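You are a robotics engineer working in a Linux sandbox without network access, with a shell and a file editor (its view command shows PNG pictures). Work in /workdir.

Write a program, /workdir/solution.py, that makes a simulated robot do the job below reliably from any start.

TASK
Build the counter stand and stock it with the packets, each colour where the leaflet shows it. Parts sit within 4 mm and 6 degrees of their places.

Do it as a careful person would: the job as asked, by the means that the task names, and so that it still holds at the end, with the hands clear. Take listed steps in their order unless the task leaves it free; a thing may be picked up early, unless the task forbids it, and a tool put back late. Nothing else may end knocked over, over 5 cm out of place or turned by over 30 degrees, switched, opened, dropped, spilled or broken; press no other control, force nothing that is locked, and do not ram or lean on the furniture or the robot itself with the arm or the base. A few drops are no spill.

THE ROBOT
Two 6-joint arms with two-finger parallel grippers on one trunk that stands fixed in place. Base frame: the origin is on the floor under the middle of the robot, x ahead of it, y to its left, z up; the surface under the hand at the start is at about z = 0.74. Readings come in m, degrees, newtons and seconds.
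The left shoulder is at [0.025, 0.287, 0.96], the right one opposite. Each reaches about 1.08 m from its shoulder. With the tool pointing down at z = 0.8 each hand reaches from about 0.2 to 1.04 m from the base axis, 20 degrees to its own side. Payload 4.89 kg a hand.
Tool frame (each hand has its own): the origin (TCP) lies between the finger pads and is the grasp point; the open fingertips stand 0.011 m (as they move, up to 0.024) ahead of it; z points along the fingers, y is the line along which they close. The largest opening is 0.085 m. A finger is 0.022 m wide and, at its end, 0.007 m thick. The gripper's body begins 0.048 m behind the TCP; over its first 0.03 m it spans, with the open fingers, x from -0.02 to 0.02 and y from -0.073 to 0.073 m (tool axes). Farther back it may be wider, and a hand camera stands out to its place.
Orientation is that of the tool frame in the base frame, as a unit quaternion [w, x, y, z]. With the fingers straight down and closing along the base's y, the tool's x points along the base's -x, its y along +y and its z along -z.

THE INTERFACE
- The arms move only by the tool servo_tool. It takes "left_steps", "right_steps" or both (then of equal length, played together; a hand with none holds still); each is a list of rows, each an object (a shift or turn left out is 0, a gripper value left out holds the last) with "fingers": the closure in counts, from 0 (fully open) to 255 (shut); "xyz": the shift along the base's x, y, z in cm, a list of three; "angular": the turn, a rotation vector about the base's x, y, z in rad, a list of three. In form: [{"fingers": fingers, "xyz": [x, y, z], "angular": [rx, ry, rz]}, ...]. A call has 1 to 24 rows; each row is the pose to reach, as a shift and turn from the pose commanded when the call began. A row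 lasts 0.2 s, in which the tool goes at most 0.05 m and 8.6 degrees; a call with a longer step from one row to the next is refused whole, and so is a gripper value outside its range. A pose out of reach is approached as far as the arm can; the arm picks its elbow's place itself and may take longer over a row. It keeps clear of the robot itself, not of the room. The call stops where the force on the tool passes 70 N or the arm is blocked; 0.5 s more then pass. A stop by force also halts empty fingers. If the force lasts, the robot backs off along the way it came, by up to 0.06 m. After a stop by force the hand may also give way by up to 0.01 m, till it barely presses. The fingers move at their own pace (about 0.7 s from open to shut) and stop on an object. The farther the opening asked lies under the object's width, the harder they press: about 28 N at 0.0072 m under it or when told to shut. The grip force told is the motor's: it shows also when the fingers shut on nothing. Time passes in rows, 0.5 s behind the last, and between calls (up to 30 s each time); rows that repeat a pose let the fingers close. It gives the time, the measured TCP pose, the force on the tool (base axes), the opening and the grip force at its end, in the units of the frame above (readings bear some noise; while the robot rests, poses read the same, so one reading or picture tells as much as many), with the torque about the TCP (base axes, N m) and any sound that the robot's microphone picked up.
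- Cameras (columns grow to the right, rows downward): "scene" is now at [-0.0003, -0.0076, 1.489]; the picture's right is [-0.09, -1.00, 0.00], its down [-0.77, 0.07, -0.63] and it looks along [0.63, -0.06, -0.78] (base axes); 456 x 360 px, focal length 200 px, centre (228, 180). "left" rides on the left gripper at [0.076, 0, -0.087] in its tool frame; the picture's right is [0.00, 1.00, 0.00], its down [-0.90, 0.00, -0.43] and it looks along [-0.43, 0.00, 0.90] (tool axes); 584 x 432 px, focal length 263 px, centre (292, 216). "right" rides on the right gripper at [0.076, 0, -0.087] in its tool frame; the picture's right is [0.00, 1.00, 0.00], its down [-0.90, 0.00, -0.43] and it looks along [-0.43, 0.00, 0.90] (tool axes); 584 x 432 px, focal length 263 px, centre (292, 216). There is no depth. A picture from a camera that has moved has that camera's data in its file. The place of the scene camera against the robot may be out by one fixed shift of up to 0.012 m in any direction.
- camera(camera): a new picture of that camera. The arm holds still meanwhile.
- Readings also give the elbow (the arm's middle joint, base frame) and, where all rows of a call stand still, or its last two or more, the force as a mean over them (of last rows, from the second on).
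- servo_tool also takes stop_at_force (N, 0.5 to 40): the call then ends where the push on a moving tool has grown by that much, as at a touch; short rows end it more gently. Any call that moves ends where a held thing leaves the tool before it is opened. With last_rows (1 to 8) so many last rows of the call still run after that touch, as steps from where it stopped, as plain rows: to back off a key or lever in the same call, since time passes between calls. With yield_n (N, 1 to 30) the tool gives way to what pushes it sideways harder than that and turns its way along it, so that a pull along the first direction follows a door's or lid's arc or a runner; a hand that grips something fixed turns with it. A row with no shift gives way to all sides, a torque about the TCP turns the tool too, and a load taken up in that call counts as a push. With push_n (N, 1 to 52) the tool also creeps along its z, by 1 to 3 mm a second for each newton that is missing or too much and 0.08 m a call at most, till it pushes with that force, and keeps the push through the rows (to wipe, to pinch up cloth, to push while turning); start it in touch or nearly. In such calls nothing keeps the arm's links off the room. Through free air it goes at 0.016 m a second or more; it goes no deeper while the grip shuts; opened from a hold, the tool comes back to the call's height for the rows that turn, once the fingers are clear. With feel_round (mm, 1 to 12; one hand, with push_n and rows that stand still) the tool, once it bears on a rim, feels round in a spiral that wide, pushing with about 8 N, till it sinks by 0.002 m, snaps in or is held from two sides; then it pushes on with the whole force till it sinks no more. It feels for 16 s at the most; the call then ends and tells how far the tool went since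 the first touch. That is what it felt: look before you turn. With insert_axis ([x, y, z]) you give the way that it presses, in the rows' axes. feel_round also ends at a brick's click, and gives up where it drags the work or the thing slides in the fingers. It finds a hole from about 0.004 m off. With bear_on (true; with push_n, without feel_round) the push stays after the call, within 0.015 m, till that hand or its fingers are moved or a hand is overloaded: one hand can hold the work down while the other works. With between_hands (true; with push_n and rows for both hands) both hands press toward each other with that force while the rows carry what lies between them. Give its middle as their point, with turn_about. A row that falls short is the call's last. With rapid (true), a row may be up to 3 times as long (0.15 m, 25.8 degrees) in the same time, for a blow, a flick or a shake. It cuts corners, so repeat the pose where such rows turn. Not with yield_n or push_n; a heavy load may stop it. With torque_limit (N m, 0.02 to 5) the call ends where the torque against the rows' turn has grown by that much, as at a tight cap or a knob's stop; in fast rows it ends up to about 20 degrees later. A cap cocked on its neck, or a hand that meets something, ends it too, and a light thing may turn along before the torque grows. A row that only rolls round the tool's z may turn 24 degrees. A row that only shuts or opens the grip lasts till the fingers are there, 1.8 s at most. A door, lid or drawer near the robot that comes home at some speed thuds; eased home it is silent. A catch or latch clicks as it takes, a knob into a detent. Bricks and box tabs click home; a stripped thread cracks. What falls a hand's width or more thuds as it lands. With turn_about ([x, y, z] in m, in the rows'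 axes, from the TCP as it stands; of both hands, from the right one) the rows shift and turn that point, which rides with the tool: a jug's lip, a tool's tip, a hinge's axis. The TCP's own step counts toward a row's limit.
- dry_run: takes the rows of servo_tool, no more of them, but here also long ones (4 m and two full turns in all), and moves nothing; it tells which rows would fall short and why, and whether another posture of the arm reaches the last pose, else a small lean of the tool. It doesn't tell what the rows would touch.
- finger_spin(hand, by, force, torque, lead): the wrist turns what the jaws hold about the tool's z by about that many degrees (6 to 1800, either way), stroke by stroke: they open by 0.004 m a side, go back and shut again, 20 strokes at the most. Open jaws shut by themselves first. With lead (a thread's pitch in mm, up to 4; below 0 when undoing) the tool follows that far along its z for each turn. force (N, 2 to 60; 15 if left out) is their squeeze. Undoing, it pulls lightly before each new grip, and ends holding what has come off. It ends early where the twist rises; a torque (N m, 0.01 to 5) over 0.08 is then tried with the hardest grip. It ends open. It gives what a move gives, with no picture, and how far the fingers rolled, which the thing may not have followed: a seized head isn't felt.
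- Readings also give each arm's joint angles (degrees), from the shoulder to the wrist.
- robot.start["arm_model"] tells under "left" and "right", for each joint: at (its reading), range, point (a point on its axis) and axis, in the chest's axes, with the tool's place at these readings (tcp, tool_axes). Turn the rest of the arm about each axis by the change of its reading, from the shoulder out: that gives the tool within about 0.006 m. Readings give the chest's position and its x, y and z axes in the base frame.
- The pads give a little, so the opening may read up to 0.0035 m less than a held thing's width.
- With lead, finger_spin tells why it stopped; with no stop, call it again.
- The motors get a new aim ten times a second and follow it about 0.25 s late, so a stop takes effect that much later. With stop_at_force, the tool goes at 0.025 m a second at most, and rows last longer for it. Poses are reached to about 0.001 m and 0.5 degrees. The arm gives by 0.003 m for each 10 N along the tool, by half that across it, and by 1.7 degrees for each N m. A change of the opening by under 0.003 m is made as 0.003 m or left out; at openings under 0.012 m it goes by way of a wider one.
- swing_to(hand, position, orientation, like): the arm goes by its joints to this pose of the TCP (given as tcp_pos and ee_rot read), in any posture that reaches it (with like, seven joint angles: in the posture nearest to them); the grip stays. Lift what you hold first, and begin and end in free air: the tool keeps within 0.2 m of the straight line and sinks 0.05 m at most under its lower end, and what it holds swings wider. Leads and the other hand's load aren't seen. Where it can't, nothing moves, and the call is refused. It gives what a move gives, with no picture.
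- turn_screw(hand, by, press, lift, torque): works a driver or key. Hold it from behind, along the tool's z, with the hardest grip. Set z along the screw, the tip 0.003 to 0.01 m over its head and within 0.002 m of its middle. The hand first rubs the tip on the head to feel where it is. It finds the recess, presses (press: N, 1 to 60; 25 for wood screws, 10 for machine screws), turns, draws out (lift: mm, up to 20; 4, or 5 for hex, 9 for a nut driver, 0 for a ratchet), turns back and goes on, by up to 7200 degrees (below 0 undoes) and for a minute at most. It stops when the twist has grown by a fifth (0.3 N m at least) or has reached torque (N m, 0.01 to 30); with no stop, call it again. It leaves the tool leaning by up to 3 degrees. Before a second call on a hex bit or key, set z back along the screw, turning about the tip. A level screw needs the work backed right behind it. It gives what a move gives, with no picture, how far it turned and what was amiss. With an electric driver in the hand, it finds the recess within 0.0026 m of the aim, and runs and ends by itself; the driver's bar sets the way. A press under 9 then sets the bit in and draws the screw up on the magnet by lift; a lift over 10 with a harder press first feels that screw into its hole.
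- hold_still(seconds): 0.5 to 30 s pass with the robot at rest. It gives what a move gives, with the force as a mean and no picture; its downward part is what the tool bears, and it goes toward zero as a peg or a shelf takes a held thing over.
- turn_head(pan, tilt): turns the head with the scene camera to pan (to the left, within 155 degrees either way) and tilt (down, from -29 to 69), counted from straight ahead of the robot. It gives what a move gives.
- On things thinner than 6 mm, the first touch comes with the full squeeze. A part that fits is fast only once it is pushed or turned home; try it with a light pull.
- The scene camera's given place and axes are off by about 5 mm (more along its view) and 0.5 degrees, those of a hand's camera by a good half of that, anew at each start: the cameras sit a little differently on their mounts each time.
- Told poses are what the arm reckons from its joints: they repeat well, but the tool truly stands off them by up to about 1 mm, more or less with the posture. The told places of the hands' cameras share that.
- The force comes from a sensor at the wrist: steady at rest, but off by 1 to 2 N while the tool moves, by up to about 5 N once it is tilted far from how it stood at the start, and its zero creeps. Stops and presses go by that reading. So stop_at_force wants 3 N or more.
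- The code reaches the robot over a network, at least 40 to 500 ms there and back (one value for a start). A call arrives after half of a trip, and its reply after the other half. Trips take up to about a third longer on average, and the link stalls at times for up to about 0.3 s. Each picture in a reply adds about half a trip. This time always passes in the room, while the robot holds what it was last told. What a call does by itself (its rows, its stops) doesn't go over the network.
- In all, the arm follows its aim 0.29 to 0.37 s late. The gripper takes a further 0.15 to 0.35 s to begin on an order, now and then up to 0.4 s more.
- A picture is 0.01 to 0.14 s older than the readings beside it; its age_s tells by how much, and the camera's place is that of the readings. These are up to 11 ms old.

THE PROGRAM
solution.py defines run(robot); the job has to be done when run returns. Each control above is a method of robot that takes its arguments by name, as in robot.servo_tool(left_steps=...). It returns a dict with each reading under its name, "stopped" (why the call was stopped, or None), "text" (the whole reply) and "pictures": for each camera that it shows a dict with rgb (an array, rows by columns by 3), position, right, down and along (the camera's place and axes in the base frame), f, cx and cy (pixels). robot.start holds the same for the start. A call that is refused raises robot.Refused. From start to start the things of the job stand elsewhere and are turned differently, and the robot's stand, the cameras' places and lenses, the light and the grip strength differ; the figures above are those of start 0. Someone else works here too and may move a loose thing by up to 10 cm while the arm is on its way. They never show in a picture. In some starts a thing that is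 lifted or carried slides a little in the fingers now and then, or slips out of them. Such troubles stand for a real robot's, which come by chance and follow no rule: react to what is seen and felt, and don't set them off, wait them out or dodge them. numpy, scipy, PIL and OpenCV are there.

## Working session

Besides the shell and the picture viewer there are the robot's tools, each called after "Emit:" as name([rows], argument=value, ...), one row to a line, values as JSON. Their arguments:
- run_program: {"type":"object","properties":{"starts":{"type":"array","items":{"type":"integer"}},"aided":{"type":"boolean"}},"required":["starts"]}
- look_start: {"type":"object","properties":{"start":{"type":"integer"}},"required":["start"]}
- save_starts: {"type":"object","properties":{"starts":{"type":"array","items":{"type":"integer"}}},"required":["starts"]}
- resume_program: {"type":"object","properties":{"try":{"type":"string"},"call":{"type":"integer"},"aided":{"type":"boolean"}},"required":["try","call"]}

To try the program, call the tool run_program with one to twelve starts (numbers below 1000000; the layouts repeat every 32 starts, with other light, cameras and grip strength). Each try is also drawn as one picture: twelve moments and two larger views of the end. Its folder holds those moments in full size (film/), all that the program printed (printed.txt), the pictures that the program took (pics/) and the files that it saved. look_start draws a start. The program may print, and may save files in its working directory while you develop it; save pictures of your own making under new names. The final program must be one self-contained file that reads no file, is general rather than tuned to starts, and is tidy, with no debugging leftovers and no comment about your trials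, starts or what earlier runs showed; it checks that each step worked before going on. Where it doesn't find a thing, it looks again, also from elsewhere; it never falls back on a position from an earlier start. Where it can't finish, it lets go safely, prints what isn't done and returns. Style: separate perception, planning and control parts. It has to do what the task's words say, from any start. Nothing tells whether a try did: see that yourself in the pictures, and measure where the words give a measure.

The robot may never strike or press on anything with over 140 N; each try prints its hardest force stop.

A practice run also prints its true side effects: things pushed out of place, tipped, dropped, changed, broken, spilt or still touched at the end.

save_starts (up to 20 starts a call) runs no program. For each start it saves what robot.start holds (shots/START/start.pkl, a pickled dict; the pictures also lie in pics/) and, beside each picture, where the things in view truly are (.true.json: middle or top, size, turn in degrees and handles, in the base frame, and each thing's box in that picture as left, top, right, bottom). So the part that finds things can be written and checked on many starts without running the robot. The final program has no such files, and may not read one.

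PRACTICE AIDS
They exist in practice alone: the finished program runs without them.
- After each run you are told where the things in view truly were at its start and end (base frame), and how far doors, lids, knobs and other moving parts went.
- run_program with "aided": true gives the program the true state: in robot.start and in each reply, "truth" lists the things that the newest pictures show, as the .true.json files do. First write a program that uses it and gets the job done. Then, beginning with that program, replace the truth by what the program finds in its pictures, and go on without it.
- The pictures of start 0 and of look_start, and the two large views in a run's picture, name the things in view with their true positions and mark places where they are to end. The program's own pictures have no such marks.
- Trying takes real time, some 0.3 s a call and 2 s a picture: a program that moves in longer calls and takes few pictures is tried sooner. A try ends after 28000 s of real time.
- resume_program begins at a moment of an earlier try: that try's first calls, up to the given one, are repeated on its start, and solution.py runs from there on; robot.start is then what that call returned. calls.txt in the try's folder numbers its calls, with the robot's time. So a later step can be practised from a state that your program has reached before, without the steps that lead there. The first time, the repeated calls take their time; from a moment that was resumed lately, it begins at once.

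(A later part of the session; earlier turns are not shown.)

```bash
cd /workdir/dev; cat p9_a_survey.py
```

```text
# =====================================================================================
# The job, first part: getting to know the table, and looking for things again.
# =====================================================================================

LOOKOUTS = [(1, 0.37, 1.02), (-1, 0.48, 0.52), (-1, 0.35, 0.33), (-1, 0.2, 0.34), (1, 0.48, 0.82)]
MORE_LOOKOUTS = [(1, 0.22, 0.9), (1, 0.25, 0.66), (1, 0.5, 1.08), (-1, 0.5, 0.3), (-1, 0.3, 0.6)]


class Survey:
    """Finds the table and the things on it, learns how the hands' cameras sit, and reads the leaflet."""

    def __init__(self, crew):
        self.crew, self.scene = crew, crew.scene
        self.views, self.close_ups, self.spare = [], [], list(MORE_LOOKOUTS)

    def carry_out(self):
        scene = self.scene
        scene.corner = self.table_corner()
        room = [Body(ROOM, shift(*scene.corner, TABLE)), Body(TRUNK, shift())]
        scene.fixtures = room + [Body(UNKNOWN, room[0].pose)]
        self.views = self.look_out(LOOKOUTS)
        scene.base, = self.find(BASE, 1, TABLE)
        self.calibrate()
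        for shape, count in ((SHELF, 2), (SIDE, 2), (HEADER, 1), (POST, 2)):
            scene.loose += sorted(self.find(shape, count, TRAY_FLOOR), key=lambda body: body.pose[1, 3])
        for _ in range(2):
            self.furnish(room)
            fit({body: sigmas(2, 2, 0.3, 0.05, 0.05, 1.5) for body in scene.loose}, self.views, scene.bodies())
        self.furnish(room)
        scene.cloths = find_cloths(self.views, scene.area)
        for shape in PACKETS:
            found = self.find(shape, 3, TRAY_FLOOR)
            scene.loose += found + [Body(shape, scene.packet_tray.pose, lost=True) for _ in range(3 - len(found))]

    def furnish(self, room):
        """Stands the parts upright, and sets their holders, their trays and the leaflet around them."""
        scene = self.scene
        for body in scene.loose:
            yaw = np.degrees(np.arctan2(body.pose[1, 0], body.pose[0, 0]))
            body.pose = upright(*body.centre[:2], TRAY_FLOOR, wrap(yaw, body.shape.period or 360))
        side, header = (moved(next(body.pose for body in scene.loose if body.shape is shape), z=TABLE - TRAY_FLOOR)
                        for shape in (SIDE, HEADER))
        scene.packet_tray = Body(PACKET_TRAY, header @ shift(-0.13))
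        scene.leaflet = Body(LEAFLET, shift(*header[:3, 3]) @ shift(0.035, -0.04) @ turn("y", 26))
        scene.fixtures = room + [scene.packet_tray, scene.leaflet, Body(PARTS_TRAY, side @ shift(0.058, -0.082))]
        scene.fixtures += [Body(HOLDERS[body.shape], body.pose) for body in scene.loose if body.shape in HOLDERS]

    def table_corner(self):
        robot, camera = self.crew.robot, Camera("scene")
        corner = find_table(View(camera, robot.start["pictures"]["scene"]))
        for tilt in (55, 45):
            if corner is None:
                robot.turn_head(pan=0, tilt=tilt)
                corner = find_table(View(camera, robot.camera(camera="scene")["pictures"]["scene"]))
        if corner is None:
            raise Setback("the table was not found")
        return corner

    def look_out(self, lookouts):
        """Pictures from high above the table, each by the hand of a side at a place from the table's corner."""
        views, corner = [], self.scene.corner
        for side, x, y in lookouts:
            hand = self.crew.hands[side < 0]
            if hand.load is None:
                self.crew.travel(hand, shift(min(corner[0] + x, 0.72), corner[1] + y, 1.07) @ DOWN, OPEN)
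                views.append(self.crew.look(hand))
        return views

    def find(self, shape, count, floor):
        """That many bodies that stand on the floor, with more pictures if need be. Packets may be left for later."""
        scene = self.scene
        while True:
            if shape in PACKETS:
                covers = [body for body in scene.things() if body.shape not in PACKETS] + [scene.leaflet]
                found = find_packets(shape, self.views, [floor], scene.area, covers=covers)[:count]
            else:
                guesses = upright_guesses(shape, self.views, floor, scene.area, 4 + 3 * count)
                found = find_parts(shape, guesses, sigmas(5, 5, 2, 1, 1, 4), self.views, count, scene.things())
            if len(found) == count or shape in PACKETS and not self.spare:
                return found
            if not self.spare:
                raise Setback(f"a {shape.name} was not found")
            self.views += self.look_out([self.spare.pop(0)])

    def calibrate(self):
        """Fits the cameras' errors to pictures of the base, which stands level on the table."""
        base = self.scene.base
        base.pose = upright(*base.pose[:2, 3], TABLE, yaw_of(base.pose))
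        for hand in self.crew.hands:
            wishes = [(hand.side * heading, slant) for heading, slant in ((45, 10), (-35, 45), (-110, 20))]
            self.views += self.crew.inspect(base.centre[None], 0.32, wishes, hand)
        fit({base: sigmas(5, 5, 0.7, 0.1, 0.1, 1)}, self.views, reaches=(8, 6, 5, 4, 3, 3, 2),
            cameras=[hand.camera for hand in self.crew.hands])
        if base.matched < 0.6:
            raise Setback("the pictures of the base don't agree")

    def read_leaflet(self):
        """The places of the packets."""
        leaflet = self.scene.leaflet
        panel = apply(leaflet.pose @ LEAFLET_FACE, lattice(np.array([0.12, 0.03, 0.004]), [0.19, 0.1, 0.004], 0.04))
        for distance, *wish in ((0.28, -15, 40), (0.24, -35, 45), (0.34, 0, 50), (0.28, -30, 25)):
            for view in self.crew.inspect(panel, distance, [wish]):
                rows = read_panel(view, leaflet)
                if rows is not None:
                    return pockets(rows)
        raise Setback("the leaflet could not be read")

    def examine(self, body):
        """Measures from close by how the body lies; tells whether it is there, and else counts it as lost."""
        body.lost = False
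        body.lost = not (self.examine_packet(body) if body.shape in PACKETS else self.examine_part(body))
        return not body.lost

    def examine_part(self, body):
        skin, others = apply(body.pose, body.shape.skin), self.scene.bodies(body)
        heading, apart = (broad_side(skin), 20) if body.shape.tint is CRIMSON else (0, 40)
        fallen = lean_of(body.pose) > 10
        wishes = [(heading + apart, 38), (heading - apart, 38)] + [(heading, 0)] * fallen
        views = self.close_ups = self.crew.inspect(skin[::len(skin) // 20], 0.26, wishes)
        fit_widely(body, sigmas(4, 4, 3, 1.5, 1.5, 1.5), views, others)
        if body.matched < 0.5:
            return False
        if fallen:
            body.pose = right_way_round(body, sigmas(4, 4, 4, 1, 1, 1), views, others).pose
        if fallen and body.shape is POST:
            body.pose = by_its_ends(body, views, self.scene.things(body) + self.scene.holders)
            fit({body: sigmas(3, 3, 1, 2, 2)}, views, others)
            body.pose = body.pose @ turn("z", np.degrees(np.arctan2(-body.pose[2, 0], body.pose[2, 1])))
        self.scene.settle(body)
        fit({body: play_at_rest(body)}, views, others)
        return True

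    def examine_packet(self, body):
        views = self.close_ups = self.crew.inspect(body.centre[None], 0.18, [(0, 35), (0, 0)])
        floors = body.centre[2] - FILM_HEIGHT + np.arange(-0.006, 0.007, 0.003)
        others = [other for other in self.scene.things(body) if other.shape in PACKETS]
        found = views and find_packets(body.shape, views, floors, around(body.centre, 0.02), others)
        if not found:
            return False
        body.pose = found[0].pose @ turn("z", yaw_of(body.pose))
        fit_packet(body, views)
        body.pose = body.pose @ turn("z", film_yaw(body, views))
        self.scene.settle(body)
        return body.matched > 0.62

    def seek(self, body):
        """Finds a lost body again, around its last place or else all over the table; tells whether it did."""
        last, spot = body.pose, np.r_[np.clip(body.centre[:2], *self.scene.area), TABLE + 0.04]
        views = self.crew.inspect(spot[None], 0.34, [(70, 35), (0, 35), (-70, 35), (0, 0)])
        area = np.clip(around(spot, 0.27), *self.scene.area)
        for lookouts in ((), LOOKOUTS + MORE_LOOKOUTS):
            views += self.look_out(lookouts)
            for likely in self.identify(body.shape, views, self.scene.area if lookouts else area) if views else ():
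                body.pose = likely.pose
                self.scene.settle(body)
                if self.examine(body):
                    return True
            body.pose = last
        return False

    def identify(self, shape, views, area):
        """The likeliest bodies of the shape, other than the known ones, that the views show in the area."""
        scene, known = self.scene, self.scene.things()
        if shape in PACKETS:
            covers = [body for body in known if body.shape.tint is CRIMSON] + [scene.leaflet]
            found = find_packets(shape, views, TABLE + np.arange(0.002, 0.12, 0.006), area, known, covers)[:20]
            for body in found:
                fit({body: sigmas(3, 3, 4, 15, 15)}, views, scene.bodies(), sway=ROUGH / 3)
            return sorted((body for body in found if body.matched > 0.5), key=lambda body: -body.merit)[:3]
        if shape is BASE:
            top = next((scene.mounted[place] for place in SHELVES[::-1] if place in scene.mounted), scene.base)
            guesses = upright_guesses(top.shape, views, top.lying[2, 3], area, 8)
            poses = [pose @ turn("z", yaw) @ inverse(top.lying) @ scene.base.pose
                     for (_, pose), yaw in product(guesses, (0, 180))]
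            return [Body(shape, pose) for pose in poses if gap(pose, scene.base.pose)[1] < 40][:3]
        guesses = tumbled_guesses(shape, views, area, known + scene.holders * (shape is POST) + [scene.leaflet], 10)
        found = find_parts(shape, guesses, sigmas(5, 5, 5, 4, 4, 4), views, 3, known + scene.holders, scene.fixtures)
        if shape is not POST:
            for body in found:
                fit_tumbled(body, views, scene.bodies())
            found.sort(key=lambda body: -body.merit)
        return [body for body in found if all(overlap(body, other) < 0.4 for other in known)]

    def check_stand(self):
        """Looks the stand over from both sides, and fits all of it to what shows."""
        middle = apply(self.scene.base.pose, [[0.01, 0, 0.07]])
        views = [view for hand in self.crew.hands if hand.load is None
                 for view in self.crew.inspect(middle, 0.3, [(-50 * hand.side, 45), (0, 15)], hand)]
        loosened = {body: 3 * play for body, play in self.scene.stand().items()}
        fit(loosened, views, self.scene.bodies(), sway=ROUGH / 3)
```

```bash
cd /workdir/dev; cat p9_b_handle.py
```

```text
# =====================================================================================
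# The job, second part: building the stand.
# =====================================================================================

TRIES_IN_A_ROW, MOST_TRIES = 3, 9
TWO_HANDED = sigmas(1.2, 1.2, 1.2, 0.2, 0.2, 0.2)
FEELING = sorted((0.9 * MM * np.array(spot) for spot in product(range(-2, 3), repeat=2) if np.hypot(*spot) < 2.5),
                 key=np.linalg.norm)


def broad_side(skin):
    """The heading, within a half turn, of a look at the broad side of these points."""
    x, y = np.linalg.svd(skin[:, :2] - skin[:, :2].mean(0), full_matrices=False)[2][1]
    return wrap(np.degrees(np.arctan2(y, x)), 180)


class Builder:
    """Takes a part, lines it up by sight, seats it and checks it; after a setback it tries again."""

    margins = (0.002, 0.0)

    def __init__(self, crew, survey):
        self.crew, self.scene, self.survey = crew, crew.scene, survey
        self.places, self.tries, self.failed = (), Counter(), []
        self.hand, self.body, self.move = crew.hands[0], None, None
        self.origin = self.grip = self.bound_for = self.seat = None

    @property
    def vacant(self):
        return [place for place in self.places if place not in self.scene.mounted]

    def work_through(self, places):
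        """Fills the places and ends with empty hands; tells whether all of them are filled."""
        self.places = places
        while self.vacant and self.tries[place := self.next_place()] < MOST_TRIES:
            try:
                self.fill(place)
            except Setback as setback:
                print(f"{place.name}: {setback}")
                self.tries[place] += 1
                self.recover(start_over=self.tries[place] % TRIES_IN_A_ROW == 0)
        self.unload()
        return not self.vacant

    def next_place(self):
        return self.vacant[0]

    def fill(self, place):
        if self.scene.base.lost:
            self.locate(self.scene.base)
        if not self.grip_serves(place):
            self.unload()
            self.clear_away(place)
            self.fetch(place)
        if self.hand.load is not None:
            self.line_up(lambda: self.scene.base.pose @ self.scene.target(place, self.seat), place.depth)
            self.set_in(self.scene.base.pose @ self.scene.target(place, self.seat), place.depth)
            self.leave(place)

    def recover(self, start_over):
        """Gets the hands clear. After a fall, or to start over, it also sees how the stand has fared."""
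        if self.move is not None and not self.move.body.lost:
            self.failed.append(self.move)
        try:
            self.crew.park(self.crew.other(self.hand))
            self.crew.withdraw(self.hand)
            fallen = self.body in self.scene.loose and self.body.lost
            if start_over:
                self.unload()
            if fallen:
                self.survey.seek(self.body)
            if fallen or start_over:
                self.review()
        except Setback as setback:
            print(f"While recovering: {setback}")

    def review(self):
        """Checks the stand, and counts what has left its place as loose again."""
        self.survey.check_stand()
        for place in list(self.scene.mounted)[::-1]:
            if self.scene.astray(place):
                body = self.scene.unmount(place)
                body.lost = body.matched < 0.6

    # Choosing and planning -------------------------------------------------------------

    def grip_serves(self, place):
        """Whether the hand holds a thing for the place in a grip that suits one of its seats; chooses that seat."""
        if self.hand.load is None or self.bound_for is not place:
            return False
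        seats = sorted(self.seats(place), key=lambda seat: gap(seat, self.seat)[1])
        self.seat = next((seat for seat in seats if self.can_set(self.scene.base.pose @ seat)), None)
        return self.seat is not None

    def in_the_way(self, body, place):
        """Whether the part lies on the stand, or might lie anywhere."""
        return body.lost or self.scene.on_stand(body)

    def clear_away(self, place):
        """Takes what has fallen in the way, and belongs elsewhere, off the stand."""
        for body in list(self.scene.loose):
            home = next((other for other in self.vacant if other.shape is body.shape), None)
            for _ in range(3):
                if home is not None and body.shape is not place.shape and self.in_the_way(body, place):
                    self.locate(body)
                    if self.adopt(body) or not self.in_the_way(body, place):
                        break
                    self.relay(body, home)

    def fetch(self, place):
        """Takes a loose thing in a grip that can bring it to the place, unless another place comes first after all."""
        self.move, body = None, self.choose(place)
        for _ in range(4):
            self.locate(body)
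            if self.adopt(body) or place is not self.next_place():
                return
            move = self.plan(body, place)
            if move is not None:
                self.take(move)
                self.bound_for, self.seat = place, inverse(self.scene.base.pose) @ move.seat
                return
            self.relay(body, place)
        raise Setback(f"no grip brings the {body.shape.name} to its place")

    def choose(self, place):
        """A thing that is in the way, or that has been in hand, or else one that can go straight to the place."""
        bodies = [body for body in self.scene.loose if body.shape is place.shape]
        known = [body for body in bodies if not body.lost]
        first = [body for body in bodies if self.in_the_way(body, place)]
        first += [body for body in known if body is self.body and self.tries[place] < TRIES_IN_A_ROW]
        known.sort(key=lambda body: sum(move.body is body for move in self.failed))
        return next(chain(first, (body for body in known if self.plan(body, place) is not None), known, bodies))

    def locate(self, body):
        """Measures how the body lies, and looks for it if it isn't there. A post may have rolled under a shelf."""
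        while (body.lost or not self.survey.examine(body)) and not self.survey.seek(body):
            if body.shape is not POST or not self.uncover():
                raise Setback(f"the {body.shape.name} was not found")

    def uncover(self):
        """Takes the top shelf off again, if there is an empty one; tells whether there was."""
        shelves = [place for place in SHELVES if place in self.scene.mounted]
        if not shelves or any(place.shape in PACKETS for place in self.scene.mounted):
            return False
        self.relay(self.scene.unmount(shelves[-1]), shelves[-1])
        return True

    def adopt(self, body):
        """Counts the body as mounted if it sits in a vacant place; tells whether it does."""
        pose = inverse(self.scene.base.pose) @ body.pose
        for place in self.vacant:
            if place.shape is body.shape and place.holds(pose):
                self.scene.mount(place, body, pose)
                return True
        return False

    def seats(self, place):
        return place.seats()

    def ways(self, body, grasps, seats):
        arms, space = [hand.arm for hand in self.crew.hands], Space(self.scene.bodies(body) + self.scene.cloths)
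        for margin in self.margins:
            yield from moves(arms, body, grasps, seats, space, margin, self.failed)

    def plan(self, body, place):
        seats = [self.scene.base.pose @ seat for seat in self.seats(place)]
        return next(self.ways(body, GRASPS[body.shape], seats), None)

    def stopover(self, body, grasps, seats, leads_on):
        """A move to one of these poses; if there is one, to a pose of the body for which leads_on() holds."""
        start, tried = body.pose, {}
        for move in list(islice(self.ways(body, grasps, seats), 3000)):
            if id(move.seat) not in tried:
                tried[id(move.seat)], body.pose = move, move.seat
                onward = leads_on()
                body.pose = start
                if onward:
                    return move
        return next(iter(tried.values()), None)

    def relay(self, body, place):
        """Sets the body down on free table top or, if the fingers can't get round it, draws it along.

        Failing both, it uncovers the body, or at last lets the fingers come down on a cloth.
        """
        rests = self.scene.resting_places(body)
        if move := self.stopover(body, GRASPS[body.shape], rests, lambda: self.plan(body, place)):
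            self.take(move)
            self.set_down(move.seat)
        elif move := self.stopover(body, touches(body), self.slides(body, place),
                                   lambda: any(self.ways(body, GRASPS[body.shape], rests))):
            self.drag(move)
        elif not (self.scene.on_stand(body) and self.uncover()):
            if not self.scene.cloths:
                raise Setback(f"the fingers can't get at the {body.shape.name}")
            self.scene.cloths = []
        self.move, self.failed = None, []

    def slides(self, body, place):
        stands = body.shape in HOLDERS and lean_of(body.pose) < 10
        return [] if stands else slides(body, Space(self.scene.bodies(body)))

    # Taking things ---------------------------------------------------------------------

    @staticmethod
    def lose(body):
        body.lost = True
        raise Setback(f"the {body.shape.name} is not where it was")

    def approach(self, move):
        """Brings the fingers over the body; tells the tool's pose at it, and how far above that the tool is."""
        body, grasp = move.body, move.grasp
        self.move, self.body, self.hand, self.bound_for = move, body, self.crew.hand_of(move.arm), None
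        rise = headroom(apply(body.pose, body.shape.skin), body.pose @ grasp.tool, grasp.opening)
        self.crew.travel(self.hand, backed_off(body.pose @ grasp.tool, rise), grasp.opening)
        self.confirm(body, self.crew.look(self.hand))
        self.hand.go(backed_off(body.pose @ grasp.tool, rise))
        return body.pose @ grasp.tool, rise

    def confirm(self, body, view):
        """Makes sure, from right above it, that the body is still there."""
        fit({body: play_at_rest(body)}, [view], self.scene.bodies())
        if body.seen > 20 and body.matched < 0.35:
            self.lose(body)

    def take(self, move):
        tool, rise = self.approach(move)
        hand, body, grasp = self.hand, move.body, move.grasp
        if hand.feel_down(tool, [*np.linspace(rise, 0, int(rise / 0.005) + 2)[1:], 0], 5, way_out(tool)):
            if hand.pose[2, 3] - tool[2, 3] > 0.002:
                hand.go(backed_off(tool, rise), pace=0.012)
                raise Setback(f"the fingers met something at the {body.shape.name}")
            hand.go(backed_off(hand.pose, tip_of(grasp.width) - tip_of(grasp.opening) + 0.0005))
        least_width = self.squeeze()
        if not least_width < hand.opening < grasp.width + 0.004:
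            hand.set_opening(grasp.opening)
            hand.go(backed_off(tool, rise), pace=0.012)
            raise Setback(f"the fingers missed the {body.shape.name}")
        self.origin = body.pose
        hand.take_up(body, least_width)
        self.grip = body.pose
        hand.go(moved(hand.aim, z=0.04), pace=0.012)

    def squeeze(self):
        """Closes the fingers; tells the least opening that they can have with the thing between them."""
        self.hand.set_opening(0)
        return self.move.grasp.width - 0.003

    def drag(self, move):
        """Draws the body along under the shut fingertips, pressing lightly."""
        tool, rise = self.approach(move)
        hand, body = self.hand, move.body
        hand.go(moved(tool, z=0.005), pace=0.008)
        if hand.feel_down(tool, np.arange(4.5, -12, -0.7) * MM, 3):
            hand.play(hand.way([moved(hand.aim, *(move.seat - body.pose)[:3, 3])], 0.005), push_n=4)
            body.pose = move.seat
        with suppress(OutOfReach):
            hand.go(moved(hand.aim, z=rise), pace=0.012)

    # Placing things --------------------------------------------------------------------

    def tool_for(self, pose):
        """The tool's pose when what it holds has this pose."""
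        return pose @ inverse(self.hand.load.pose)

    def can_set(self, pose):
        """Whether the hand, as it now grips, has the reach and the room to set what it holds in this pose."""
        hand, tool = self.hand, self.tool_for(pose)
        space = Space(self.scene.bodies(hand.load), self.crew.tools)
        reached = hand.arm.reaches([tool, moved(tool, z=0.04)], 0.003)
        return reached and space.clearance(hand.arm.spheres(tool, hand.opening)) > -0.005

    def goal_for(self, pose):
        if not self.can_set(pose):
            raise Setback(f"the {self.hand.load.shape.name} has slid too far in the fingers")
        return self.tool_for(pose)

    def halting_height(self, goal, hover):
        """How far over the goal the held part would still be clear if it had slid in the fingers on its way."""
        hand, space = self.hand, Space(self.scene.bodies(self.hand.load), self.crew.tools)
        skin = apply(goal @ hand.load.pose, hand.load.shape.skin)
        heights = [z for z in np.arange(hover, 0.13, 0.01) if hand.arm.reaches(moved(goal, z=z), 0.008)] or [hover]
        return next((z for z in heights if space.room_for(skin + z * UP) > 0.04), heights[-1])

    def line_up(self, target, depth):
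        """Brings the held thing right over the pose that target() tells, with the other hand watching."""
        hand, other, base = self.hand, self.crew.other(self.hand), self.scene.base
        body, hover = hand.load, depth + 0.009
        body.pose = self.grip
        self.measure([hand])
        self.crew.withdraw(hand)
        goal = self.goal_for(target())
        height = self.halting_height(goal, hover)
        self.crew.travel(hand, moved(goal, z=max(height, hover + 0.011)))
        hand.go(moved(goal, z=height), pace=0.01)
        watching = self.crew.face(other, *self.watch(apply(moved(target(), z=hover), body.shape.skin)),
                                  coming=[goal, moved(goal, z=0.09)])
        for _ in range(6):
            self.measure([hand, other] if watching else [hand])
            if base.seen > 200 and base.matched < 0.4:
                self.lose(base)
            goal = self.goal_for(target())
            distance, angle = gap(hand.pose @ body.pose, moved(goal, z=hover) @ body.pose)
            hand.go(*(moved(goal, z=z) for z in sorted({height, hover}, reverse=True)), pace=0.008)
            height = hover
            if distance < 0.002 and angle < 1:
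                return

    def watch(self, skin):
        """What the other hand is to see, and from where: facing the held part's broad side."""
        closing = np.degrees(np.arctan2(self.hand.pose[1, 1], self.hand.pose[0, 1]))
        heading = closing if self.hand.load.shape is POST else broad_side(skin)
        return skin[skin[:, 2] <= np.median(skin[:, 2])][::3], 0.27, heading, 55, 180

    def measure(self, hands):
        """Fits the held thing, and the stand, to what these hands see. The pads keep it to their plane."""
        body, views = self.hand.load, [self.crew.look(hand) for hand in hands]
        body.pose = twist(untwist(body.pose @ self.move.grasp.tool) * (1, 0, 1, 0, 1, 0)) @ inverse(self.move.grasp.tool)
        options = dict(reaches=(9, 7, 5, 3, 2, 2), sway=TWO_HANDED, anchor=views[0])
        fit_widely(body, play_in_grip(body), views, self.scene.bodies(), **options)
        fit({body: play_in_grip(body)} | self.scene.stand(), views, self.scene.bodies(), **options)
        if len(views) > 1 and body.matched > 0.75:
            self.grip = body.pose

    def lower(self, pose, depth):
        """Lowers the held thing toward this pose, feeling about for the way in if it lands on a rim."""
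        hand, goal = self.hand, self.tool_for(pose)
        for dx, dy in FEELING:
            spot = moved(goal, dx, dy)
            if dx or dy:
                hand.play([moved(hand.aim, z=0.003), moved(spot, z=hand.aim[2, 3] - goal[2, 3] + 0.003)])
            heights = [*np.arange(hand.aim[2, 3] - goal[2, 3], depth + 0.003, -0.0025),
                       *(depth + np.arange(2, -4, -1) * MM), *np.arange(depth - 0.005, -0.003, -0.002)]
            hand.feel_down(spot, heights, 4)
            if hand.pose[2, 3] - goal[2, 3] < depth - 0.003:
                return spot
        raise Setback("it missed its seat")

    def set_in(self, pose, depth):
        """Lowers the part into its seat and presses it home."""
        hand, goal = self.hand, self.lower(pose, depth)
        hand.feel_down(goal, np.arange(hand.pose[2, 3] - goal[2, 3], -0.01, -0.0015), 18)
        if hand.pose[2, 3] - goal[2, 3] > depth / 2:
            raise Setback("it did not go home")
        hand.play([hand.pose] * 2)

    def let_go(self):
        """Opens the fingers and lifts them clear."""
        hand, body, opening = self.hand, self.hand.give_up(), self.move.grasp.opening
        rise = headroom(apply(body.pose, body.shape.skin), hand.aim, opening)
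        hand.set_opening(opening)
        hand.go(backed_off(hand.aim, rise), pace=0.02)

    def leave(self, place):
        """Lets go, and makes sure that the thing sits in its place."""
        body, pose = self.hand.load, self.scene.target(place, self.seat)
        self.let_go()
        self.scene.mount(place, body, moved(pose, z=place.pose[2, 3] - pose[2, 3]))
        views = [self.crew.look(hand) for hand in (self.hand, self.crew.other(self.hand))]
        fit(self.scene.stand() | {body: play_in_seat(body)}, views, self.scene.bodies(),
            sway=TWO_HANDED, anchor=views[0])
        if not self.scene.sits(place):
            self.survey.check_stand()
        if not self.scene.sits(place):
            self.scene.unmount(place).lost = body.matched < 0.6
            raise Setback("it does not sit right")

    def set_down(self, rest):
        """Lays the held thing down in this pose."""
        body = self.hand.load
        self.line_up(lambda: rest, 0.022)
        self.lower(rest, 0.008)
        self.let_go()
        body.pose = rest

    def unload(self):
        """Lays what the hand holds back where it came from, or else lowers it as it is onto free table top."""
        hand, body = self.hand, self.hand.load
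        if body is not None:
            with suppress(Setback):
                self.set_down(self.origin)
        if hand.load is not None:
            with suppress(Setback):
                self.crew.withdraw(hand)
                for tool, spot in product((hand.aim, DOWN), self.scene.free_spots(body)):
                    middle = apply(tool @ body.pose, body.shape.middle)
                    if self.crew.try_travel(hand, moved(tool, *np.r_[spot, TABLE + 0.13] - middle)):
                        break
                hand.feel_down(hand.aim, -np.arange(0.003, 0.4, 0.003), 4)
            if hand.load is not None:
                self.let_go()
            body.lost = True


# =====================================================================================
# The job, third part: stocking the stand.
# =====================================================================================

class Stocker(Builder):
    """Takes a packet lightly by two edges of its film, and lets it into its pocket from the walls' height."""

    margins = (0.0015,)

    def next_place(self):
        """Puts a pocket that gives trouble off until the others are filled."""
        return min(self.vacant, key=lambda place: self.tries[place] // TRIES_IN_A_ROW)

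    def in_the_way(self, body, place):
        """Whether the packet lies over the pocket."""
        return not body.lost and np.abs(self.way_home(body, place)).max() < 0.04

    def way_home(self, body, place):
        return (self.scene.base.pose @ place.pose - body.pose)[:3, 3]

    def seats(self, place):
        return [moved(seat, z=place.depth - 0.001) for seat in place.seats()]

    def slides(self, body, place):
        """A packet that hangs on the wall of its pocket is drawn into it."""
        if self.in_the_way(body, place):
            return [moved(body.pose, *self.way_home(body, place)[:2])]
        return super().slides(body, place)

    def confirm(self, body, view):
        start = body.pose
        fit({body: sigmas(3, 3, 0.1)}, [view])
        if body.seen > 20 and body.matched < 0.45 or gap(start, body.pose)[0] > 0.007:
            self.lose(body)
        body.pose = body.pose @ turn("z", film_yaw(body, self.survey.close_ups + [view]))

    def squeeze(self):
        self.hand.set_opening(0.052)
        return 0.054

    def tool_for(self, pose):
        """Allows for a slide across the fingers only: their tips have to stay above the pocket's walls."""
        held = inverse(self.move.grasp.tool)
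        slide = (inverse(held) @ self.hand.load.pose)[:3, 3] * (1, 1, 0)
        return pose @ inverse(held @ shift(*slide))

    def halting_height(self, goal, hover):
        return hover

    def line_up(self, target, depth):
        super().line_up(target, 0.01)

    def watch(self, skin):
        return skin[::8], 0.3, 55 * self.hand.side, 45, 360

    def set_in(self, pose, depth):
        hand, goal = self.hand, self.tool_for(pose)
        hand.feel_down(goal, [*np.arange(hand.pose[2, 3] - goal[2, 3], 0, -0.0025)[1:], 0, 0], 3.5)
        if hand.pose[2, 3] - goal[2, 3] > 0.005:
            raise Setback("it met something above its pocket")

    def let_go(self):
        """Eases the fingers apart by degrees, so that the packet drops straight."""
        for slack in (-0.002, 0.0015):
            self.hand.set_opening(self.move.grasp.width + slack)
        super().let_go()


# =====================================================================================
# The job as a whole.
# =====================================================================================

def run(robot):
    scene = Scene()
    crew = Crew(robot, scene)
    survey = Survey(crew)
    builder, stocker = Builder(crew, survey), Stocker(crew, survey)
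    stock = None
    try:
        survey.carry_out()
        for _ in range(3):
            if not builder.work_through(ASSEMBLY):
                break
            stock = stock or survey.read_leaflet()
            stocker.work_through(stock)
            stocker.review()
            if len(scene.mounted) == len(ASSEMBLY) + len(stock):
                break
        for hand in crew.hands:
            crew.park(hand)
    except Setback as setback:
        print(f"Stopped: {setback}.")
    undone = [place.name for place in (*ASSEMBLY, *(stock or ())) if place not in scene.mounted]
    undone += [] if stock else ["packets"]
    print("Not done: " + ", ".join(undone) if undone else "The stand is built and stocked.")
```

```bash
cd /workdir/dev; cat p8_crew.py p7_hand.py
```

```text
# =====================================================================================
# Control, second part: both hands among the things on the table.
# =====================================================================================

OPEN = 0.085


class Scene:
    """What is known of the things on the table."""

    def __init__(self):
        self.corner = self.base = self.leaflet = self.packet_tray = None
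        self.fixtures, self.cloths, self.loose, self.mounted = [], [], [], {}

    @property
    def area(self):
        return np.array([self.corner + 0.03, self.corner + TABLE_SIZE - 0.03])

    @property
    def holders(self):
        return [body for body in self.fixtures if body.shape in HOLDERS.values()]

    def things(self, *but):
        return [body for body in (self.base, *self.mounted.values(), *self.loose)
                if body is not None and not body.lost and body not in but]

    def bodies(self, *but):
        return self.things(*but) + self.fixtures

    def stand(self):
        """The base and what is mounted on it, with how far each may be from where it was last seen."""
        play = {SIDE: sigmas(0.3, 0.3, 0.2, 0.7, 0.1, 0.2), SHELF: sigmas(0.4, 0.4, 0.3, 0.1, 0.2, 0.2),
                POST: sigmas(0.3, 0.3, 0.3, 0.7, 0.7), HEADER: sigmas(1, 1, 0.3, 0.1, 0.7, 0.4)}
        return {self.base: sigmas(2, 2, 1, 0.15, 0.15, 0.5)} | {
            body: play.get(body.shape, sigmas(0.5, 0.5, 0.5)) for body in self.mounted.values()}

    def mount(self, place, body, pose):
        self.loose.remove(body)
        self.mounted[place], body.parent, body.pose = body, self.base, pose

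    def unmount(self, place):
        body = self.mounted.pop(place)
        body.free()
        self.loose.append(body)
        return body

    def target(self, place, seat):
        """Where on the base the part is to sit, given how the parts that carry it truly stand."""
        if not place.supports:
            return seat
        pins = [np.array([place.pose[0, 3], support.pose[1, 3], place.pose[2, 3] + place.depth])
                for support in place.supports]
        poses = [self.mounted[support].pose for support in place.supports]
        right, left = (apply(pose @ inverse(support.seat_like(pose)), pin)
                       for support, pose, pin in zip(place.supports, poses, pins))
        offset = (right + left - sum(pins)) / 2
        return moved(seat, *offset[:2]) @ turn("z", np.degrees(np.arctan2(right[0] - left[0], left[1] - right[1])))

    def sits(self, place):
        """Whether the last fit showed the thing in its place."""
        body = self.mounted[place]
        return place.holds(body.pose) and body.matched > 0.5

    def astray(self, place):
        """Whether the last fit showed that the thing is no longer in its place."""
        body = self.mounted[place]
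        if any(place in other.supports for other in self.mounted):
            return False
        return body.seen > 60 and (body.matched < 0.25 or body.matched > 0.6 and not place.holds(body.pose))

    def on_stand(self, body):
        """Whether a loose body lies over the base."""
        skin = apply(inverse(self.base.pose) @ body.pose, body.shape.skin)
        return (np.abs(skin[:, :2]) < BASE.bounds[1, :2]).all(1).mean() > 0.2

    def settle(self, body):
        """Sets a body that lies about level on the table or in a tray exactly so; lifts any other out of its support."""
        up, middle, skin = body.pose[2, :3], body.shape.middle, body.shape.skin
        level = body.pose @ shift(*middle) @ twist(np.r_[0, 0, 0, np.cross(np.round(up), up)]) @ shift(*-middle)
        trays = [tray for tray in self.fixtures if tray.shape in (PARTS_TRAY, PACKET_TRAY)]
        in_tray = any((np.abs(apply(inverse(tray.pose), body.centre)) < tray.shape.bounds[1])[:2].all() for tray in trays)
        rise = (TRAY_FLOOR if in_tray else TABLE) - apply(level, skin)[:, 2].min()
        if np.abs(up).max() > np.cos(np.radians(3)) and abs(rise) < 0.004:
            body.pose = moved(level, z=rise)
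        else:
            space, poses = Space(self.bodies(body)), [moved(body.pose, z=z * MM) for z in range(10)]
            body.pose = next((pose for pose in poses if space.room_for(apply(pose, skin)) > -MM / 2), body.pose)

    def obstacles(self, body):
        """What stands on the table besides the body."""
        return Space([other for other in self.bodies(body) if other.shape is not ROOM], {})

    def free_spots(self, body):
        """Three spots of table top for the body: the roomiest, and with room enough the nearest to the base's front."""
        others, front = self.obstacles(body), apply(self.base.pose, (-0.25, 0, 0))[:2]
        radius = np.linalg.norm(body.shape.bounds[1] - body.shape.middle) + 0.03

        def drawback(spot):
            room = min(others.room_for([[*spot, TABLE + 0.005]]), spot[0] - self.corner[0])
            return 10 * max(radius - room, 0) + np.linalg.norm(spot - front)

        taken = []
        for spot in sorted(lattice(self.corner + (0.1, 0.25), self.corner + TABLE_SIZE - 0.2, 0.02), key=drawback):
            if len(taken) < 3 and all(np.linalg.norm(spot - other) > 0.15 for other in taken):
                taken.append(spot)
        return taken

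    def resting_places(self, body):
        """Poses in which the body could rest on free table top."""
        others = self.obstacles(body)
        poses = [upright(*spot, TABLE, yaw) @ rest
                 for spot, rest, yaw in product(self.free_spots(body), RESTS[body.shape], range(0, 360, 45))]
        return [pose for pose in poses if others.room_for(apply(pose, body.shape.skin)) > 0.02]


class Crew:
    """Moves the hands without touching anything, and looks with them."""

    def __init__(self, robot, scene):
        self.robot, self.scene = robot, scene
        readings = dict(robot.start)
        self.hands = [Hand(robot, name, readings) for name in ("left", "right")]

    def other(self, hand):
        return self.hands[hand is self.hands[0]]

    def hand_of(self, arm):
        return next(hand for hand in self.hands if hand.arm is arm)

    def nearest(self, point):
        """The empty hand whose shoulder is nearest to the point."""
        return min((hand for hand in self.hands if hand.load is None),
                   key=lambda hand: np.linalg.norm(hand.arm.shoulder - point))

    @property
    def tools(self):
        return {hand.name: hand.pose for hand in self.hands}

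    def space(self, hand, coming=()):
        """What the hand has to keep clear of: things, and the other arm as it is and in its coming poses."""
        other = self.other(hand)
        arm = [other.arm.spheres(pose, other.opening) for pose in (other.pose, *coming)]
        return Space(self.scene.bodies(hand.load), self.tools, arm)

    def try_travel(self, hand, goal, opening=None):
        """Brings the hand to the goal, with this opening if one is given; tells whether it could."""
        mover, space = Mover(hand.arm, hand.opening if opening is None else opening, hand.load), self.space(hand)
        route = space.clearance(mover.spheres(goal)) > 0.002 and mover.route(space, hand.aim, goal)
        if not route:
            return False
        try:
            hand.go(*route, fingers=None if opening is None else counts_for(opening))
        except OutOfReach:
            return False
        return True

    def travel(self, hand, goal, opening=None):
        """Brings the hand to the goal, sending the other one aside if it is in the way."""
        if self.try_travel(hand, goal, opening):
            return
        self.park(self.other(hand))
        if not self.try_travel(hand, goal, opening):
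            self.park(hand)
            if not self.try_travel(hand, goal, opening):
                raise Setback(f"no clear way for the {hand.name} hand")

    def park(self, hand):
        """Takes the hand out to its own side; with a load, no farther than the table goes."""
        right, left = self.scene.corner[1] + np.array([0.24, TABLE_SIZE[1] - 0.2])
        y = max(-0.52, right) if hand.side < 0 else 0.56 if hand.load is None else left
        for x, z in ((0.44, 1.04), (0.5, 1.1)):
            if self.try_travel(hand, shift(x, y, z) @ DOWN):
                return

    def withdraw(self, hand):
        """Lifts the hand until it and its load are clear of things."""
        mover, space = Mover(hand.arm, hand.opening, hand.load), Space(self.scene.bodies(hand.load), self.tools)
        tools = [moved(hand.aim, z=z) for z in np.arange(0, 0.13, 0.01)]
        tools = tools[:1] + [tool for tool in tools[1:] if hand.arm.reaches(tool, 0.004)]
        goal = next((tool for tool in tools if space.clearance(mover.spheres(tool)) > 0.006), tools[-1])
        if goal is not tools[0]:
            hand.go(goal, pace=0.012)

    def look(self, hand):
        other = self.other(hand)
        picture = self.robot.camera(camera=hand.name)["pictures"][hand.name]
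        return View(hand.camera, picture, self.tools, hand.opening, other.arm.spheres(other.pose, other.opening))

    def face(self, hand, points, distance, heading, slant, period=360, coming=(), earlier=()):
        """Brings the empty hand's camera to see the points about as wished, and not as the earlier views did.

        Tells whether it could.
        """
        def new(tool):
            rays = unit(np.array([(tool @ MOUNT)[:3, 3], *(view.pose[:3, 3] for view in earlier)]) - points.mean(0))
            return (rays[1:] @ rays[0] < np.cos(np.radians(18))).all()

        options = viewpoints(Mover(hand.arm, OPEN), self.space(hand, coming), points, distance, heading, slant, period)
        return any(self.try_travel(hand, tool, OPEN) for tool in islice(filter(new, options), 5))

    def inspect(self, points, distance, wishes, hand=None):
        """Pictures of the points, one for each wished heading and slant, with the other hand aside."""
        hand, views = hand or self.nearest(points.mean(0)), []
        other = self.other(hand)
        if np.linalg.norm((other.pose[:3, 3] - points.mean(0))[:2]) < distance + 0.2:
            self.park(other)
        for heading, slant in wishes:
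            if self.face(hand, points, distance, heading, slant, earlier=views):
                views.append(self.look(hand))
        return views


# =====================================================================================
# Control, first part: the hands.
# =====================================================================================

class Setback(Exception):
    """A step did not work out."""


class OutOfReach(Setback):
    """An arm did not get to where it was sent."""


def counts_for(opening):
    return int(np.clip(round(255 * (1 - opening / 0.085)), 0, 255))


class Hand:
    """One arm with its gripper and camera."""

    def __init__(self, robot, name, readings):
        self.robot, self.name, self.readings = robot, name, readings
        self.side = 1 if name == "left" else -1
        self.arm = Arm(readings["arm_model"][name], readings["chest position"])
        self.camera = Camera(name)
        self.aim = self.pose
        self.load, self.least_width = None, None

    @property
    def pose(self):
        w, x, y, z = self.readings[self.name + "_ee_rot"]
        pose = shift(*self.readings[self.name + "_tcp_pos"])
        pose[:3, :3] = Rotation.from_quat([x, y, z, w]).as_matrix()
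        return pose

    @property
    def opening(self):
        return self.readings[self.name + "_width"]

    def play(self, poses, fingers=None, **options):
        """Runs one row for each pose; tells why the call stopped, or None."""
        rows = []
        for pose in poses:
            spin = Rotation.from_matrix(pose[:3, :3] @ self.aim[:3, :3].T).as_rotvec()
            rows.append({"xyz": (100 * (pose[:3, 3] - self.aim[:3, 3])).tolist(), "angular": spin.tolist()})
            if fingers is not None:
                rows[-1]["fingers"] = fingers
        try:
            reply = self.robot.servo_tool(**{self.name + "_steps": rows}, **options)
        except self.robot.Refused as refusal:
            raise Setback(f"the {self.name} hand refused a move: {refusal}") from refusal
        self.readings.update(reply)
        distance, angle = gap(self.pose, poses[-1])
        short = "out of reach" in reply["text"] or distance > 0.02 or angle > 5
        self.aim = self.pose if reply["stopped"] or short or "push_n" in options else poses[-1]
        if self.load is not None and self.opening < self.least_width:
            body = self.give_up()
            body.lost = True
            raise Setback(f"the {body.shape.name} slipped out of the {self.name} hand")
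        if short and not reply["stopped"] and distance > 0.003:
            raise OutOfReach(f"the {self.name} hand fell short by {distance / MM:.0f} mm")
        return reply["stopped"]

    def take_up(self, body, least_width):
        """Counts the body as held for as long as the fingers stay that far apart."""
        body.pose, body.holder = inverse(self.aim) @ body.pose, self.name
        self.load, self.least_width = body, least_width

    def give_up(self):
        body, self.load = self.load, None
        body.free({self.name: self.pose})
        return body

    def way(self, targets, pace):
        """Row poses through the targets, easing out of and into each."""
        def shares(distance, angle):
            count = max(1, int(np.ceil(1.25 * max(distance / pace, angle / 8.0))))
            steps = np.arange(1, count + 1) / count
            return steps - 0.22 * np.sin(2 * np.pi * steps) / (2 * np.pi)

        starts = [self.aim] + list(targets[:-1])
        return [pose for start, end in zip(starts, targets) for pose in self.arm.line(start, end, shares)]

    def go(self, *targets, pace=0.045, fingers=None):
        """Moves through free air, and makes sure that the hand arrives."""
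        poses = self.way(targets, pace) + [targets[-1]]
        for part in np.array_split(np.array(poses), int(np.ceil(len(poses) / 22))):
            stopped = self.play(part, fingers)
            if stopped:
                raise Setback(f"the {self.name} hand {stopped}")
        distance, angle = gap(self.pose, targets[-1])
        if distance > 0.004 or angle > 2:
            self.aim = self.pose
            raise OutOfReach(f"the {self.name} hand fell short by {distance / MM:.0f} mm")
        self.aim = self.aim @ twist(0.4 * untwist(inverse(self.aim) @ self.pose))

    def feel_down(self, goal, heights, force, way=UP):
        """Lowers the tool through these heights over the goal; tells whether it met that force."""
        poses = np.array([moved(goal, *height * way) for height in heights])
        return any(self.play(part, stop_at_force=force) for part in np.array_split(poses, (len(poses) + 23) // 24))

    def set_opening(self, opening):
        self.play([self.aim], counts_for(opening))
```

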